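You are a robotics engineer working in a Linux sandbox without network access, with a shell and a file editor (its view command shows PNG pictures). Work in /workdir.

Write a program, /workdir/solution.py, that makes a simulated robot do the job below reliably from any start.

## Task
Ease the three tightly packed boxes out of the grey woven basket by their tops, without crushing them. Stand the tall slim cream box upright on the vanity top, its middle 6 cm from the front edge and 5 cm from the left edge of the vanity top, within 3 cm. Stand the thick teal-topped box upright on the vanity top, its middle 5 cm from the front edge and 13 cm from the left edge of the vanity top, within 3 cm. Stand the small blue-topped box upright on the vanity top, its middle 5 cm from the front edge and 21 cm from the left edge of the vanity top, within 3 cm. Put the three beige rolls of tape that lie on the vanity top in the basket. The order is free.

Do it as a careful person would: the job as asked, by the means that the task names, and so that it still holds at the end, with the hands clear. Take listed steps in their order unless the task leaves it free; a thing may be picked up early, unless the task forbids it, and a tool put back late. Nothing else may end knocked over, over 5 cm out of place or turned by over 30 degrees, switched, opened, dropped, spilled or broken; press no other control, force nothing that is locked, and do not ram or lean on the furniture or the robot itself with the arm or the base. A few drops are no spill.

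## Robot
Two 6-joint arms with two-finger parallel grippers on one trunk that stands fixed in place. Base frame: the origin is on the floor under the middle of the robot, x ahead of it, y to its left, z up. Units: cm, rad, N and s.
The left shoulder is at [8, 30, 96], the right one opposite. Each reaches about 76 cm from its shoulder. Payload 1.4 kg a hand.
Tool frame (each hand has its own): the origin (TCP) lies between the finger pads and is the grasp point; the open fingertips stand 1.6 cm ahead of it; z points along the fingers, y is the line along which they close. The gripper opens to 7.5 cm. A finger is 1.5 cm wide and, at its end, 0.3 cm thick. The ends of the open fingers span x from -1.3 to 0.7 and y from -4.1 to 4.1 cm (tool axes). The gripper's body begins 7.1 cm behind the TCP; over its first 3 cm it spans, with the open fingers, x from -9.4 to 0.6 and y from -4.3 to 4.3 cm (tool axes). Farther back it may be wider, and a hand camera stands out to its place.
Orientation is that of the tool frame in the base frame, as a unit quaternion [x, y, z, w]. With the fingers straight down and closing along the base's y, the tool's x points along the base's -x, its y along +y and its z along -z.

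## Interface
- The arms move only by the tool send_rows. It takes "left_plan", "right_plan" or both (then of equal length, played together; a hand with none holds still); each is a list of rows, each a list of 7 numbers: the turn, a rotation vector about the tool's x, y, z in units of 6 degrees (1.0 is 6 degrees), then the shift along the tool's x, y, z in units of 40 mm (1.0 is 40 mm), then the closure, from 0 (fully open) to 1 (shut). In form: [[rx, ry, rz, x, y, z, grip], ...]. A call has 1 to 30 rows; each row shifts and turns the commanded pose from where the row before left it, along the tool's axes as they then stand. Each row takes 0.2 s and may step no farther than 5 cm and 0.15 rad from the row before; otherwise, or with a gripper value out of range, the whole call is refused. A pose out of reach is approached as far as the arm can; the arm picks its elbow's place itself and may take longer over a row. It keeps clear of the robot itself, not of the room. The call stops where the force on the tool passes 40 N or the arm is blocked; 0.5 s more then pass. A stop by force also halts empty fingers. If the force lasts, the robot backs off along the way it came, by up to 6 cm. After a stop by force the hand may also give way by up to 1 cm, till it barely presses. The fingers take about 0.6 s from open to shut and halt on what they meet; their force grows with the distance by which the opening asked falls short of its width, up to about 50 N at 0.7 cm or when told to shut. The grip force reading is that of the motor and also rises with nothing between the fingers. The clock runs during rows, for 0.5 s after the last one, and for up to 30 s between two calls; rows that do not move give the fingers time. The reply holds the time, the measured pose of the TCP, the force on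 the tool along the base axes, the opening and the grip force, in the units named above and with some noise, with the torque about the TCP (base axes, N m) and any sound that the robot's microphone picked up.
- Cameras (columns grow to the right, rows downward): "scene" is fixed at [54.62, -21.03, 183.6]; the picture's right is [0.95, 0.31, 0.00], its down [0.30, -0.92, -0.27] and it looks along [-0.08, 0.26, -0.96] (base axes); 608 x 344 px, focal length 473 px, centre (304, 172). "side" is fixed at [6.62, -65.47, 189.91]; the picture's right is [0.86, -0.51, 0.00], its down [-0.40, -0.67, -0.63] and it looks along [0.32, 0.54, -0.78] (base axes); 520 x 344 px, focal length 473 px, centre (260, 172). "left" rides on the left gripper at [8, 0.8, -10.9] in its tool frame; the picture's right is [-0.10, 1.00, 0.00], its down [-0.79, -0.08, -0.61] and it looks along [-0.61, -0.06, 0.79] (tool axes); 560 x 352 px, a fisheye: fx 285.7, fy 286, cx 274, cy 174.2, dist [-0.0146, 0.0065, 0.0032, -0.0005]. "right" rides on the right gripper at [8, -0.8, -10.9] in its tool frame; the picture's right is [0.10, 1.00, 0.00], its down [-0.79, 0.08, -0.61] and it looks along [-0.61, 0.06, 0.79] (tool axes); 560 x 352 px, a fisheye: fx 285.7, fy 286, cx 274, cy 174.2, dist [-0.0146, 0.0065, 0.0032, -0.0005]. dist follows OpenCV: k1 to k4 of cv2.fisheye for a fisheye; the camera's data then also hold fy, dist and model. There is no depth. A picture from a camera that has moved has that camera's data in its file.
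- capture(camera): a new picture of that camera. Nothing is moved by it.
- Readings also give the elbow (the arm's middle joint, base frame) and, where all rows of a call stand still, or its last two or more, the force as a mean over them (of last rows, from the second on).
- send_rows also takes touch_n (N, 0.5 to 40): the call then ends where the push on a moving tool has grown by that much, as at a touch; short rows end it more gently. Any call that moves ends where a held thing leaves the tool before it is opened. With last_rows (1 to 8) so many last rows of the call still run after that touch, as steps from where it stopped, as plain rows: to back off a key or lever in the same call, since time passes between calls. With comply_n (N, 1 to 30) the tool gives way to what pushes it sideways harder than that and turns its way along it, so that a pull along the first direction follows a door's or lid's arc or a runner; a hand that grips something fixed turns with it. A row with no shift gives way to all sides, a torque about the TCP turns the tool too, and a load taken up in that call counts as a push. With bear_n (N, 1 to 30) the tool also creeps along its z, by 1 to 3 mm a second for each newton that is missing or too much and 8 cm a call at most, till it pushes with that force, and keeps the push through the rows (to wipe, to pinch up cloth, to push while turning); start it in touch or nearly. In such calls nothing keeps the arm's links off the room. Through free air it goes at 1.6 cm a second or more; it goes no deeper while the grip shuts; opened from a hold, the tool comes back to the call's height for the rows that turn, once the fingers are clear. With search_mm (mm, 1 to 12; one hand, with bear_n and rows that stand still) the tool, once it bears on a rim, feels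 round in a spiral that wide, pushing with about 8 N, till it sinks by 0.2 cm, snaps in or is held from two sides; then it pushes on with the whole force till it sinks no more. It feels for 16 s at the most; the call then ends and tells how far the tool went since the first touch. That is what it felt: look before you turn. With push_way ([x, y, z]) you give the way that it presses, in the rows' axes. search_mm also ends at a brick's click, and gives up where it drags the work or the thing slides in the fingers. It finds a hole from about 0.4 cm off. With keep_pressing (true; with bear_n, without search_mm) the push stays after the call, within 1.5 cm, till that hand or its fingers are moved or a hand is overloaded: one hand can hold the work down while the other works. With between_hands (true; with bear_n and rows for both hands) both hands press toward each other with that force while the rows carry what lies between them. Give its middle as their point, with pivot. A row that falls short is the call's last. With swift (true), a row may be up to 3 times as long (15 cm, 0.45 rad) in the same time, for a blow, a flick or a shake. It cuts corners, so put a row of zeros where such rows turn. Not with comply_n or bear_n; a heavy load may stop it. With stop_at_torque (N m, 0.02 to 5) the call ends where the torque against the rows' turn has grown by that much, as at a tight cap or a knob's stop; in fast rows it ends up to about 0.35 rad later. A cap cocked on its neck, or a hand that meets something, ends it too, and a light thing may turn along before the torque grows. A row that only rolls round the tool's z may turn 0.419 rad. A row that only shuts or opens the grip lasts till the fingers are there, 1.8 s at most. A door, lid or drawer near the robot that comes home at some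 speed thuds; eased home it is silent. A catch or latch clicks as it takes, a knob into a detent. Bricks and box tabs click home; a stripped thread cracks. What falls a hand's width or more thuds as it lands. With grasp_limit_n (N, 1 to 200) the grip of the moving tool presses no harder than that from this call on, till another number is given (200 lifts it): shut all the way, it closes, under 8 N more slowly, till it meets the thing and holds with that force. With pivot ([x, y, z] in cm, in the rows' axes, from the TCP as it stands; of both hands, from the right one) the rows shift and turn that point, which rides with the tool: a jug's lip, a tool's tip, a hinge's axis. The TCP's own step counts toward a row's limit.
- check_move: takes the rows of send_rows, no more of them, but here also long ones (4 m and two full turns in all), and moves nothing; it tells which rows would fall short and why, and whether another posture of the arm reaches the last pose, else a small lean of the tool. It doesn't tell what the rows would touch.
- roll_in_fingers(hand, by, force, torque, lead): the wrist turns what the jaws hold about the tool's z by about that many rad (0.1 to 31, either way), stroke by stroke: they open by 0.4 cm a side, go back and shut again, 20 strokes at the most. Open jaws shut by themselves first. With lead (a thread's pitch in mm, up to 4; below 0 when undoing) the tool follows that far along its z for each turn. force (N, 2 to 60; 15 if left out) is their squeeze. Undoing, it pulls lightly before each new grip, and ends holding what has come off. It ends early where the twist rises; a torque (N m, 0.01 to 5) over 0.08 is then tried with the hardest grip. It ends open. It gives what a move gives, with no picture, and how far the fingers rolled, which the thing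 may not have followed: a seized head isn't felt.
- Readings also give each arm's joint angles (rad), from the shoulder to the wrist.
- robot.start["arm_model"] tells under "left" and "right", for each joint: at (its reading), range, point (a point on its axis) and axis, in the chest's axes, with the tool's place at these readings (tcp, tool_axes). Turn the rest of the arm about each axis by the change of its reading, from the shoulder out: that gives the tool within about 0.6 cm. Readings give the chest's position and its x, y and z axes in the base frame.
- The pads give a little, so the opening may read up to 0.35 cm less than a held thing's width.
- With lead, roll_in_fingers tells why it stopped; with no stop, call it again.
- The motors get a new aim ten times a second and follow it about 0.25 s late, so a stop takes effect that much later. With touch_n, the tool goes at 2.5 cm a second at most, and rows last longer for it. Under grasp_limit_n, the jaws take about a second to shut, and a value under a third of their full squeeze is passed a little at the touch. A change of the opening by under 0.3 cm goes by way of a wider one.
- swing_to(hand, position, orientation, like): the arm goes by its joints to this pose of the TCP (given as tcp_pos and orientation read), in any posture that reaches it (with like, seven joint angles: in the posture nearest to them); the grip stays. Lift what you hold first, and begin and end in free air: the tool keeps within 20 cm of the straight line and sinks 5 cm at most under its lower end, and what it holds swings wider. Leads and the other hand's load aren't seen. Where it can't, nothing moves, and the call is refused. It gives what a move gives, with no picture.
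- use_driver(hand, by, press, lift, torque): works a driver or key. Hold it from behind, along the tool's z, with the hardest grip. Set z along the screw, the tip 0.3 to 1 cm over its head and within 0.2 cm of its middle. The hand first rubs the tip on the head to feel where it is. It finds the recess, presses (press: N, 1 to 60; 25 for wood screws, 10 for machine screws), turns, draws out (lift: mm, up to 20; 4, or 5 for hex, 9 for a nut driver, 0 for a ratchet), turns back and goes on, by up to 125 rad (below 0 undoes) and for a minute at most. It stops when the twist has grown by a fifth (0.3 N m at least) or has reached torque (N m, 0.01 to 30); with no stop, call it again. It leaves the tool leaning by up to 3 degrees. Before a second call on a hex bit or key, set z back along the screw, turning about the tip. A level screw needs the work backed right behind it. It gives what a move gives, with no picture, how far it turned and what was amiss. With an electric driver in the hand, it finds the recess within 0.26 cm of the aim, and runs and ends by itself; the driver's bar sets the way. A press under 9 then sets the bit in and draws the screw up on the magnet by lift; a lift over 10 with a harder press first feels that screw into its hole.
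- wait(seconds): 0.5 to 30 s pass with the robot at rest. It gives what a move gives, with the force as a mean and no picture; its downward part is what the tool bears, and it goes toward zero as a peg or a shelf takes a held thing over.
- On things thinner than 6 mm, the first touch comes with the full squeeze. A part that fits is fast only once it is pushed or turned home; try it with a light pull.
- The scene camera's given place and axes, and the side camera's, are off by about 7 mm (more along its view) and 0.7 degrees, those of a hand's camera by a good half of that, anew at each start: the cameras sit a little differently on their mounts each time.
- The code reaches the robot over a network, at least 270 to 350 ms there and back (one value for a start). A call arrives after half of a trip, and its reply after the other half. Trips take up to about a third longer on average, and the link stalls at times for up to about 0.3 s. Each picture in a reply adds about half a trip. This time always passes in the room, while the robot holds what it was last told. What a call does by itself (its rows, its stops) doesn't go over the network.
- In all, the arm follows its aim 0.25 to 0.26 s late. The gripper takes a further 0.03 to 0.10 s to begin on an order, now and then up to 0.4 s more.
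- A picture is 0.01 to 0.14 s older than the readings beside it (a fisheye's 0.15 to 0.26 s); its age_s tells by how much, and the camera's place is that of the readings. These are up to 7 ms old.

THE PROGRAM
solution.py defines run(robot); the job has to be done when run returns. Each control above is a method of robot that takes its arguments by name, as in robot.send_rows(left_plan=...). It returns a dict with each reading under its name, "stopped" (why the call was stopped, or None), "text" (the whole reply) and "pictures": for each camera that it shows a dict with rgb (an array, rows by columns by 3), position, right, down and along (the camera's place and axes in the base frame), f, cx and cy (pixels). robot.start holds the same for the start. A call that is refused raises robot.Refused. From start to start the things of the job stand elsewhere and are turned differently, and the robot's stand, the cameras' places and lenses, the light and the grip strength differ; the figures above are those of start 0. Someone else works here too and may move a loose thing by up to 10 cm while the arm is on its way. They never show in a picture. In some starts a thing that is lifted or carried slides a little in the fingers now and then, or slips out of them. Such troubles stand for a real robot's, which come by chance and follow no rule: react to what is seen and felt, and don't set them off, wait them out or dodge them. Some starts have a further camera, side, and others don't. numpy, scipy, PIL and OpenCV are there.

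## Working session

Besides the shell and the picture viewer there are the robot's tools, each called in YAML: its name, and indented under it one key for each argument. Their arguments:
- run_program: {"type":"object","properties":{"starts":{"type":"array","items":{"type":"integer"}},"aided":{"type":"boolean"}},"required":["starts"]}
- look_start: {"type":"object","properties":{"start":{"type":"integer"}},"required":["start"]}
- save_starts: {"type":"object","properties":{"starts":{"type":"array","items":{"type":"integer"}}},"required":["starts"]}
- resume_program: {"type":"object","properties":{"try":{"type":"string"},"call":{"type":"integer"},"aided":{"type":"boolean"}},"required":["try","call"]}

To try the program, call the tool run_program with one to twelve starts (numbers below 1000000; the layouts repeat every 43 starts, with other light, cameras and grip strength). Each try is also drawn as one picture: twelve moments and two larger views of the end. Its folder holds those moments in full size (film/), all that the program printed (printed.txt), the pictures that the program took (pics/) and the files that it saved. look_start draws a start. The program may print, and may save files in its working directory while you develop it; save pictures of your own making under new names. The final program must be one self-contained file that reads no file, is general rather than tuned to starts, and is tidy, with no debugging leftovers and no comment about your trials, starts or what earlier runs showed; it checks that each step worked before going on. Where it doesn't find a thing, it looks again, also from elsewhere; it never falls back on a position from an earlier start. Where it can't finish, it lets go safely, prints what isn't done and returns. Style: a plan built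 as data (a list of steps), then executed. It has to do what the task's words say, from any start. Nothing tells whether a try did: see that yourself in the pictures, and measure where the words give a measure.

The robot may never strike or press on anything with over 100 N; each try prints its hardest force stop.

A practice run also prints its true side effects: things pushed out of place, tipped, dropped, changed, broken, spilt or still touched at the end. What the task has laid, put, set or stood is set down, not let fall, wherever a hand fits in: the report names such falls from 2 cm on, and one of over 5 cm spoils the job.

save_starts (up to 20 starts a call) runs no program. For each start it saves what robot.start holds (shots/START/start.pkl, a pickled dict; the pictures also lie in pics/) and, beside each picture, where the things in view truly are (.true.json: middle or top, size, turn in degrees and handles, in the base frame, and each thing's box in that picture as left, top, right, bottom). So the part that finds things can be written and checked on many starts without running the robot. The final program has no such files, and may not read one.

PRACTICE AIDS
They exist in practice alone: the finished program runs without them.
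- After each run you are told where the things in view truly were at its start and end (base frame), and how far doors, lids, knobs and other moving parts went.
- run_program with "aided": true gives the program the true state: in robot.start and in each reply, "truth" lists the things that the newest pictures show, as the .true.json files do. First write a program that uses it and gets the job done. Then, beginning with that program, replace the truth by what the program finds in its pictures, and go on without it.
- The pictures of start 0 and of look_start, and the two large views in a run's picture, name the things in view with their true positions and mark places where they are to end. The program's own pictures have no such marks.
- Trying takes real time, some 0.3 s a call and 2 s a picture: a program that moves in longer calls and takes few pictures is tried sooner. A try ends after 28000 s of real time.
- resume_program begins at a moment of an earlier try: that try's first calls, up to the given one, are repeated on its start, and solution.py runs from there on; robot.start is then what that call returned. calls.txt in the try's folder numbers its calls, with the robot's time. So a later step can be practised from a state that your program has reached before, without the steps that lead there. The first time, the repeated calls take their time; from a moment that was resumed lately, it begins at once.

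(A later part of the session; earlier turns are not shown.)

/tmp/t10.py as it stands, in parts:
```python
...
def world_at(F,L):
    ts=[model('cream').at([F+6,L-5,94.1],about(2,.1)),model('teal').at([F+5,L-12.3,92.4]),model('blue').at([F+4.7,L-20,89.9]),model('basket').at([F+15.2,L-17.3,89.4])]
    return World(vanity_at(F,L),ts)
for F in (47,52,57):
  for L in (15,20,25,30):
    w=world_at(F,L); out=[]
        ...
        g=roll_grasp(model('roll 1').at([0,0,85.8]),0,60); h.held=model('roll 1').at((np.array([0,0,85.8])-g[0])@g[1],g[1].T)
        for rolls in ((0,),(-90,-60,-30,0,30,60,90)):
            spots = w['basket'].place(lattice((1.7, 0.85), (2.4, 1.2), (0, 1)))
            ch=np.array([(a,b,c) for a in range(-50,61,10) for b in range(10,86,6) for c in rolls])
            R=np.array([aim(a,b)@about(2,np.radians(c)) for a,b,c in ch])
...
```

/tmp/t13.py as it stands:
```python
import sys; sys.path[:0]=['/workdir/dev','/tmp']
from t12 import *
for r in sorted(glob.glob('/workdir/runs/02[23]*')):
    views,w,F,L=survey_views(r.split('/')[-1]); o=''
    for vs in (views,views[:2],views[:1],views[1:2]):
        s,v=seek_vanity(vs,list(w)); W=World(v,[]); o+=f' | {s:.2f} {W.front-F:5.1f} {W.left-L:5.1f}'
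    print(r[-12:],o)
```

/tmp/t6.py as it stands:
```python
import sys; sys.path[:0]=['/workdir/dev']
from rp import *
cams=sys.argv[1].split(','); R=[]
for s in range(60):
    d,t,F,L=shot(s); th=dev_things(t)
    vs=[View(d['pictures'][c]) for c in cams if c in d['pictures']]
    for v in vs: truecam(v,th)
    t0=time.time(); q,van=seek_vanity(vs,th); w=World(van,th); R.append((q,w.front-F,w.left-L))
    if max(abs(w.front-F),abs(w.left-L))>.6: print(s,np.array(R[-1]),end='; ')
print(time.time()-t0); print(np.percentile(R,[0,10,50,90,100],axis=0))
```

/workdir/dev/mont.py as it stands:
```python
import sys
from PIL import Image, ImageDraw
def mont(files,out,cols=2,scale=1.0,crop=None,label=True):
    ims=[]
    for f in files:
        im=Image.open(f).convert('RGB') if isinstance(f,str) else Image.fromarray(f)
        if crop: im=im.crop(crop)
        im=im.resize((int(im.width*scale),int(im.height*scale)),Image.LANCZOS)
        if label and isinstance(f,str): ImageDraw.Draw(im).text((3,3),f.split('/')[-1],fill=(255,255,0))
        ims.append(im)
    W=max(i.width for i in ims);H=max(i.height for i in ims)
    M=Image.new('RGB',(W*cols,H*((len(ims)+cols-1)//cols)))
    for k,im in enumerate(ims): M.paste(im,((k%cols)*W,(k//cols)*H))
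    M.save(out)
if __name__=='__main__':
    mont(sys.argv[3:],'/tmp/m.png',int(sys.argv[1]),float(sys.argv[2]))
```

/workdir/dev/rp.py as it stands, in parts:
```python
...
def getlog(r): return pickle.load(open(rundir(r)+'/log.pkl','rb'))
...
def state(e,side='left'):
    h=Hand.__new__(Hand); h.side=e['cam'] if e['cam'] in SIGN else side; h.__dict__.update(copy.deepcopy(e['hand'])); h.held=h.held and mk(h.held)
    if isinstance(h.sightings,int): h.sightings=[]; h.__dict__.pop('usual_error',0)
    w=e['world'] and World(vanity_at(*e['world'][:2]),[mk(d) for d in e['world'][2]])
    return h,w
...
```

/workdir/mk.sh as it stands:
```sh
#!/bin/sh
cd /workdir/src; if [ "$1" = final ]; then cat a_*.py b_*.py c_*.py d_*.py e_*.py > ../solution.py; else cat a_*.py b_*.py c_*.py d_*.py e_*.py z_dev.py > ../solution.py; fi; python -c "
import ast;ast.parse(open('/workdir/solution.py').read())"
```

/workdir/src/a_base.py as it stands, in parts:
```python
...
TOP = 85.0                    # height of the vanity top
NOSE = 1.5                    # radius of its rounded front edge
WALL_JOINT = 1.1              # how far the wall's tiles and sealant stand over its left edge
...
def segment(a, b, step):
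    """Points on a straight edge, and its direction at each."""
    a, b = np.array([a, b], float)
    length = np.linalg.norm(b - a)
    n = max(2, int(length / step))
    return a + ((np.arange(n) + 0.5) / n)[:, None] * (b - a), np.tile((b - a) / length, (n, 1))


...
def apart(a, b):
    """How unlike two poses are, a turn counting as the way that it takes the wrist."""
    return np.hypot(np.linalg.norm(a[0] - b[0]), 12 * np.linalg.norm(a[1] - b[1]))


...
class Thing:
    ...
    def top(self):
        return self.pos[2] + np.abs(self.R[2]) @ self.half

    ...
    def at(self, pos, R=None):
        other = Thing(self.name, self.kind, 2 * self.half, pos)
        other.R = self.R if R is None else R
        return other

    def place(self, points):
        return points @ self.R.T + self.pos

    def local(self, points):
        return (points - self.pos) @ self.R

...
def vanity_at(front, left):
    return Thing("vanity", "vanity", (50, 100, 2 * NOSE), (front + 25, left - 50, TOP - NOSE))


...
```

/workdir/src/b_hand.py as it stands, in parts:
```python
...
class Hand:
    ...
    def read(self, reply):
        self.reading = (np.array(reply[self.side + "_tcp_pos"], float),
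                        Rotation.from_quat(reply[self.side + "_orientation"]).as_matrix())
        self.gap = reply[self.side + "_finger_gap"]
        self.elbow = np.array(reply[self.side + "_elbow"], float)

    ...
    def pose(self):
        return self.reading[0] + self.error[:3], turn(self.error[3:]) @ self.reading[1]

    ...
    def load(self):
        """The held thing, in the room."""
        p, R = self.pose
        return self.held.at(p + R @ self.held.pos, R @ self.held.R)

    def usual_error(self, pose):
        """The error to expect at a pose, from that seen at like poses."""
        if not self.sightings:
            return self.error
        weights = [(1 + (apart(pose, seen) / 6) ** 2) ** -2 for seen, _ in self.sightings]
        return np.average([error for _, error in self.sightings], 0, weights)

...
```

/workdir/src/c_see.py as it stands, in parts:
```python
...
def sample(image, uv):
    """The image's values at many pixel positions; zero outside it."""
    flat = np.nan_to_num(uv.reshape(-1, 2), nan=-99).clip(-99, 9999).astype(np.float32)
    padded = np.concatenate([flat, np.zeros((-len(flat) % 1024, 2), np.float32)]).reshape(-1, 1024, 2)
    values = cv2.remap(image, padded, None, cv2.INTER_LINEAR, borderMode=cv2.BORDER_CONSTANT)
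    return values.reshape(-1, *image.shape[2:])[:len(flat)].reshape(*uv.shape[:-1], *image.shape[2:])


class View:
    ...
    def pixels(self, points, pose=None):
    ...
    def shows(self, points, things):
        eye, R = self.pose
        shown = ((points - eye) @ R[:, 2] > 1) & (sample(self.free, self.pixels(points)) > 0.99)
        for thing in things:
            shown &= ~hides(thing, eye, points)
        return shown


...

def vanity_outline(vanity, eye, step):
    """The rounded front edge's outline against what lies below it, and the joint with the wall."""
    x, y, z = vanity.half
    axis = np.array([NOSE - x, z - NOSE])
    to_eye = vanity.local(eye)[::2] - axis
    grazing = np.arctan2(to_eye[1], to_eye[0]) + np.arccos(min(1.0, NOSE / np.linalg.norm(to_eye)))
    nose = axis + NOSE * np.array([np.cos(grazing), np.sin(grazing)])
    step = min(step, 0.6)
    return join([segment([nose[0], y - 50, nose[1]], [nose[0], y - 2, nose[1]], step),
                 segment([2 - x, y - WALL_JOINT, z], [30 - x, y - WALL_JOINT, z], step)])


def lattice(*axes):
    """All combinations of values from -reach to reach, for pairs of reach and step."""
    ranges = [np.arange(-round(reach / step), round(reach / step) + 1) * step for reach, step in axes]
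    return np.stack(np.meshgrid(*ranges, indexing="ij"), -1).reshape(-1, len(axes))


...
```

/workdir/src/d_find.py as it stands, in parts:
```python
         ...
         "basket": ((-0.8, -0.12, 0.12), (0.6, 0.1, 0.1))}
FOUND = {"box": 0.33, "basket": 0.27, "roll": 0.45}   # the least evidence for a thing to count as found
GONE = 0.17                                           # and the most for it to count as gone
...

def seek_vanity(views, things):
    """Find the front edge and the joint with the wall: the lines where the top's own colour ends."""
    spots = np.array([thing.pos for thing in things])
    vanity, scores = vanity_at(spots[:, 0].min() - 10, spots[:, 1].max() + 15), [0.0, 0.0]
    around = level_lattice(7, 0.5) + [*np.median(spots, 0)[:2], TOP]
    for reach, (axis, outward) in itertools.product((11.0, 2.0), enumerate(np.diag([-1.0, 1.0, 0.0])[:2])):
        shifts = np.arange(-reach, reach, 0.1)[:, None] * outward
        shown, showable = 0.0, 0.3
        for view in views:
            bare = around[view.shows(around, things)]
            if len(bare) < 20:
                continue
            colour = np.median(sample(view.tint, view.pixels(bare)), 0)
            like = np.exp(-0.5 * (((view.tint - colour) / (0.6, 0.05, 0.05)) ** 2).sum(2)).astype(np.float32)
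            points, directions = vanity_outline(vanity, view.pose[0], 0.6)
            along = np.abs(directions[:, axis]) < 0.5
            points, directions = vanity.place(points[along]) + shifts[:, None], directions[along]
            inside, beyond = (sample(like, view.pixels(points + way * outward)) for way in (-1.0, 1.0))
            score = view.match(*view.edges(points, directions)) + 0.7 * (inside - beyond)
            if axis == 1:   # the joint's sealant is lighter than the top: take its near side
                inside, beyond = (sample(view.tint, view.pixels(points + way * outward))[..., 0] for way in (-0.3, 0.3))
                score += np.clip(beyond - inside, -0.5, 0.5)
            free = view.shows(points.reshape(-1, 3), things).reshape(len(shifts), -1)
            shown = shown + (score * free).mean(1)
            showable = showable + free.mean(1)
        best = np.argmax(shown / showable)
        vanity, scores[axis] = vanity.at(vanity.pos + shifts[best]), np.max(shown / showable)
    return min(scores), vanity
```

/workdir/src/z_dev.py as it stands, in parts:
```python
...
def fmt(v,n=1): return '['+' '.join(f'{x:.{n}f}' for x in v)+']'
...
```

```bash
cd /workdir && python - <<'EOF'
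def sub(f,a,b,n=1):
    s=open(f).read(); assert s.count(a)>=1,(f,a); open(f,'w').write(s.replace(a,b) if n==0 else s.replace(a,b,n))
d='/workdir/src/d_find.py'
s=open(d).read(); s=s[:s.index('def seek_vanity')]
s+='''def vanity_edge(vanity, eye, axis):
    """Points on the outline of the rounded front edge (axis 0) or on the joint with the wall (axis 1)."""
    x, y, z = vanity.half
    if axis == 1:
        return vanity.place(segment([2 - x, y - WALL_JOINT, z], [30 - x, y - WALL_JOINT, z], 0.6)[0])
    centre = np.array([NOSE - x, NOSE - z])
    to_eye = vanity.local(eye)[::2] - centre
    grazing = np.arctan2(to_eye[1], to_eye[0]) + np.arccos(min(1.0, NOSE / np.linalg.norm(to_eye)))
    nose = centre + NOSE * np.array([np.cos(grazing), np.sin(grazing)])
    return vanity.place(segment([nose[0], y - 50, nose[1]], [nose[0], y - 2, nose[1]], 0.6)[0])


def seek_vanity(views, things):
    """Find the front edge and the joint with the wall by how the colour changes there. Gives the evidence and the top."""
    spots = np.array([thing.pos for thing in things])
    vanity, scores = vanity_at(spots[:, 0].min() - 7, spots[:, 1].max() + 15), [0.0, 0.0]
    for reach, (axis, outward) in itertools.product((11.0, 2.0), enumerate(np.diag([-1.0, 1.0, 0.0])[:2])):
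        shifts = np.arange(-reach, reach, 0.1)[:, None] * outward
        shown, showable = 0.0, 15
        for view in views:
            points = vanity_edge(vanity, view.pose[0], axis) + shifts[:, None]
            free = view.shows(points.reshape(-1, 3), things).reshape(len(shifts), -1)
            free &= (view.pose[0] - points) @ outward > 5 if axis == 0 else True
            for channel, width, rise in BEYOND_THE_TOP[axis]:
                inside, beyond = (sample(view.tint, view.pixels(points + way * outward))[..., channel] for way in (-width, width))
                shown = shown + (np.clip((beyond - inside) / rise, -1, 1) * free).sum(1) / len(BEYOND_THE_TOP[axis])
            showable = showable + free.sum(1)
        best = np.argmax(shown / showable)
        vanity, scores[axis] = vanity.at(vanity.pos + shifts[best]), np.max(shown / showable)
    return min(scores), vanity
'''
open(d,'w').write(s)
sub(d,'''FOUND = {''','''# What rises across the top's front edge (the doors are bluer) and across its left edge (the sealant is
# lighter, the tiles are redder): the part of the colour, over what distance either way, and by how much.
BEYOND_THE_TOP = ([(2, 0.5, 0.2)], [(0, 0.3, 0.5), (1, 1.5, 0.15)])
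FOUND = {''')
c='/workdir/src/c_see.py'
s=open(c).read(); i=s.index('def vanity_outline'); j=s.index('def lattice'); open(c,'w').write(s[:i]+s[j:])
a='/workdir/src/a_base.py'
sub(a,'(50, 100, 2 * NOSE), (front + 25, left - 50, TOP - NOSE))','(50, 100, SLAB), (front + 25, left - 50, TOP - SLAB / 2))')
sub(a,"NOSE = 1.5                    # radius of its rounded front edge","SLAB, NOSE = 3.4, 1.5         # its thickness, and the radius of its rounded front edge")
EOF
./mk.sh; python /tmp/t13.py; python /tmp/t6.py scene,side | tail -7
```

```text
/022_start11  | 0.31  -0.3  -0.1 | 0.31  -0.3  -0.1 | 0.31  -0.3  -0.1 | 0.00   8.2   0.0
/022_start12  | 0.60  -0.0  -0.2 | 0.61  -0.0  -0.3 | 0.47  -0.1  -0.3 | 0.60   0.1  -0.3
/022_start24  | 0.70  -0.1   0.1 | 0.41  -0.0   0.1 | 0.42  -0.1  -0.0 | 0.00   8.6   0.3
s/022_start4  | 0.72   0.0   0.3 | 0.69   0.0   0.3 | 0.56   0.0   0.3 | 0.66   0.0   0.2
023_start100  | 0.41  -0.2   0.0 | 0.45  -0.4   0.0 | 0.45  -0.4   0.0 | 0.00   7.8  -0.1
023_start101  | 0.70  -0.1   0.1 | 0.58   0.0   0.1 | 0.55   0.0   0.1 | 0.00   8.6   0.2
023_start102  | 0.46   0.0  -0.1 | 0.53  -0.1  -0.1 | 0.34  -0.4  -0.1 | 0.51  -0.1   0.0
023_start103  | 0.65   0.4   0.3 | 0.64   0.4   0.3 | 0.54   0.5   0.3 | 0.57   0.4   0.3
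023_start104  | 0.74  -0.1  -0.0 | 0.73  -0.1  -0.0 | 0.58  -0.2  -0.0 | 0.67  -0.1   0.1
023_start105  | 0.62  -0.1   0.1 | 0.62  -0.1   0.1 | 0.57   0.0   0.3 | 0.00   8.6  -0.0
023_start106  | 0.67   0.0  -0.1 | 0.56  -0.3  -0.1 | 0.54  -0.3  -0.2 | 0.00   3.5  -0.0
023_start107  | 0.56  -0.1  -0.1 | 0.56   0.0  -0.0 | 0.56   0.0   0.1 | 0.00   8.1  -0.1
023_start108  | 0.72   0.1   0.1 | 0.70   0.1   0.1 | 0.29  -0.1   0.1 | 0.65   0.1   0.1
023_start109  | 0.48  -0.1   0.3 | 0.70  -0.1   0.3 | 0.58  -0.1   0.3 | 0.65  -0.1   0.3
2 [0.22 1.6  0.2 ]; 7 [0.  8.1 0.1]; 11 [0.  8.3 0.1]; 20 [0.  8.6 0.1]; 29 [0.  8.1 0.1]; 31 [0.  8.7 0.2]; 34 [0.32 1.6  0.2 ]; 45 [ 0.14  3.2  -0.  ]; 58 [0.22 1.6  0.2 ]; 0.08036160469055176
[[ 0.   -0.1  -0.  ]
 [ 0.21 -0.01 -0.  ]
 [ 0.59  0.    0.1 ]
 [ 0.7   1.76  0.2 ]
 [ 0.74  8.7   0.3 ]]
```

```bash
cd /workdir && sed -i 's/@ outward > 5 if axis/@ outward > 12 if axis/' src/d_find.py && ./mk.sh && sed -i 's/\[F+6,L-5,94.1\]/[F+6.4,L-6.1,94.1]/; s/\[F+5,L-12.3,92.4\]/[F+5,L-13.2,92.4]/; s/\[F+4.7,L-20,89.9\]/[F+4.7,L-20.9,89.9]/; s/for rolls in ((0,),(-90,-60,-30,0,30,60,90))/for rolls in ((0,),(-30,-15,0,15,30))/; s/range(-50,61,10) for b in range(10,86,6)/range(-30,61,5) for b in range(30,86,4)/; s/for L in (15,20,25,30)/for L in (20,25,30)/' /tmp/t10.py && python /tmp/t10.py
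```

```text
47 20   8.1 [30 74  0]       |   8.1 [30 74  0]       |   6.2 [45 58  0]       |   6.2 [45 58  0]      
47 25   7.3 [30 66  0]       |   7.3 [30 66  0]       |   6.5 [45 62  0]       |   6.5 [45 62  0]      
47 30   7.0 [35 58  0]       |   7.0 [35 58  0]       |   7.0 [40 70  0]       |   7.0 [40 70  0]      
52 20   8.3 [20 74  0]       |   8.3 [20 74  0]       |   6.8 [45 66  0]       |   6.8 [45 66  0]      
52 25   8.1 [30 74  0]       |   8.1 [30 74  0]       |   7.5 [30 70  0]       |   7.5 [30 70  0]      
52 30   7.3 [30 66  0]       |   7.3 [30 66  0]       |   8.1 [30 74  0]       |   8.1 [30 74  0]      
57 20  14.1 [ 0 78  0]       |  14.1 [ 0 78  0]       |   8.1 [30 74  0]       |   8.1 [30 74  0]      
57 25   8.7 [20 78  0]       |   8.7 [20 78  0]       |   8.3 [20 74  0]       |   8.3 [20 74  0]      
57 30   8.3 [20 70  0]       |   8.3 [20 70  0]       |    none                |    none               
```

```bash
cd /workdir && cat > /tmp/t16.py <<'EOF'
import sys; sys.path[:0]=['/workdir/dev','/tmp']
from rp import *
L=[]
for r in sorted(glob.glob('/workdir/runs/02[23]*')):
    if '108' in r: continue
    L+=[(*m['left'],m['k'].get('speed',2)) for m in pickle.load(open(r+'/moves.pkl','rb')) if m['k'].get('free',True)]
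L=np.array(L); print(len(L),'horizontal',np.percentile(np.hypot(L[:,0],L[:,1]),[50,90,99,99.8,100]),'z',np.percentile(L[:,2],[0,.2,1,10,50,90,99,99.8,100]))
for r in sorted(glob.glob('/workdir/runs/02[23]*')):
    if '108' in r: continue
    h,w=state(getlog(r.split('/')[-1])[-1]); S_=h.sightings; o=[]
    for i in range(1,len(S_)):
        h.sightings=S_[:i]; d=S_[i][1]-h.usual_error(S_[i][0]); a=min(apart(S_[i][0],s) for s,_ in S_[:i])
        if np.linalg.norm(d[:3])>.55+.02*a: o.append(f'{i}:a{a:.0f}{fmt(d[:3])}')
    print(r[-8:],*o)
EOF
python /tmp/t16.py; python dev/rp.py 023_start104 54 12 13 57
```

```text
1158 horizontal [0.12 0.26 0.37 0.44 0.61] z [-1.71 -1.23 -0.83 -0.29  0.05  0.57  1.12  1.47  2.37]
_start11
_start12 1:a22[-0.0 -1.0 -0.6]
_start24 48:a1[-0.6 -0.0 0.3]
2_start4
start100
start101
start102
start103
start104 1:a21[0.5 -0.6 -1.0] 32:a3[-0.2 -0.0 -1.4] 54:a2[0.2 -0.0 0.6]
start105
start106
start107
start109 1:a21[0.3 -0.7 -0.9]
```

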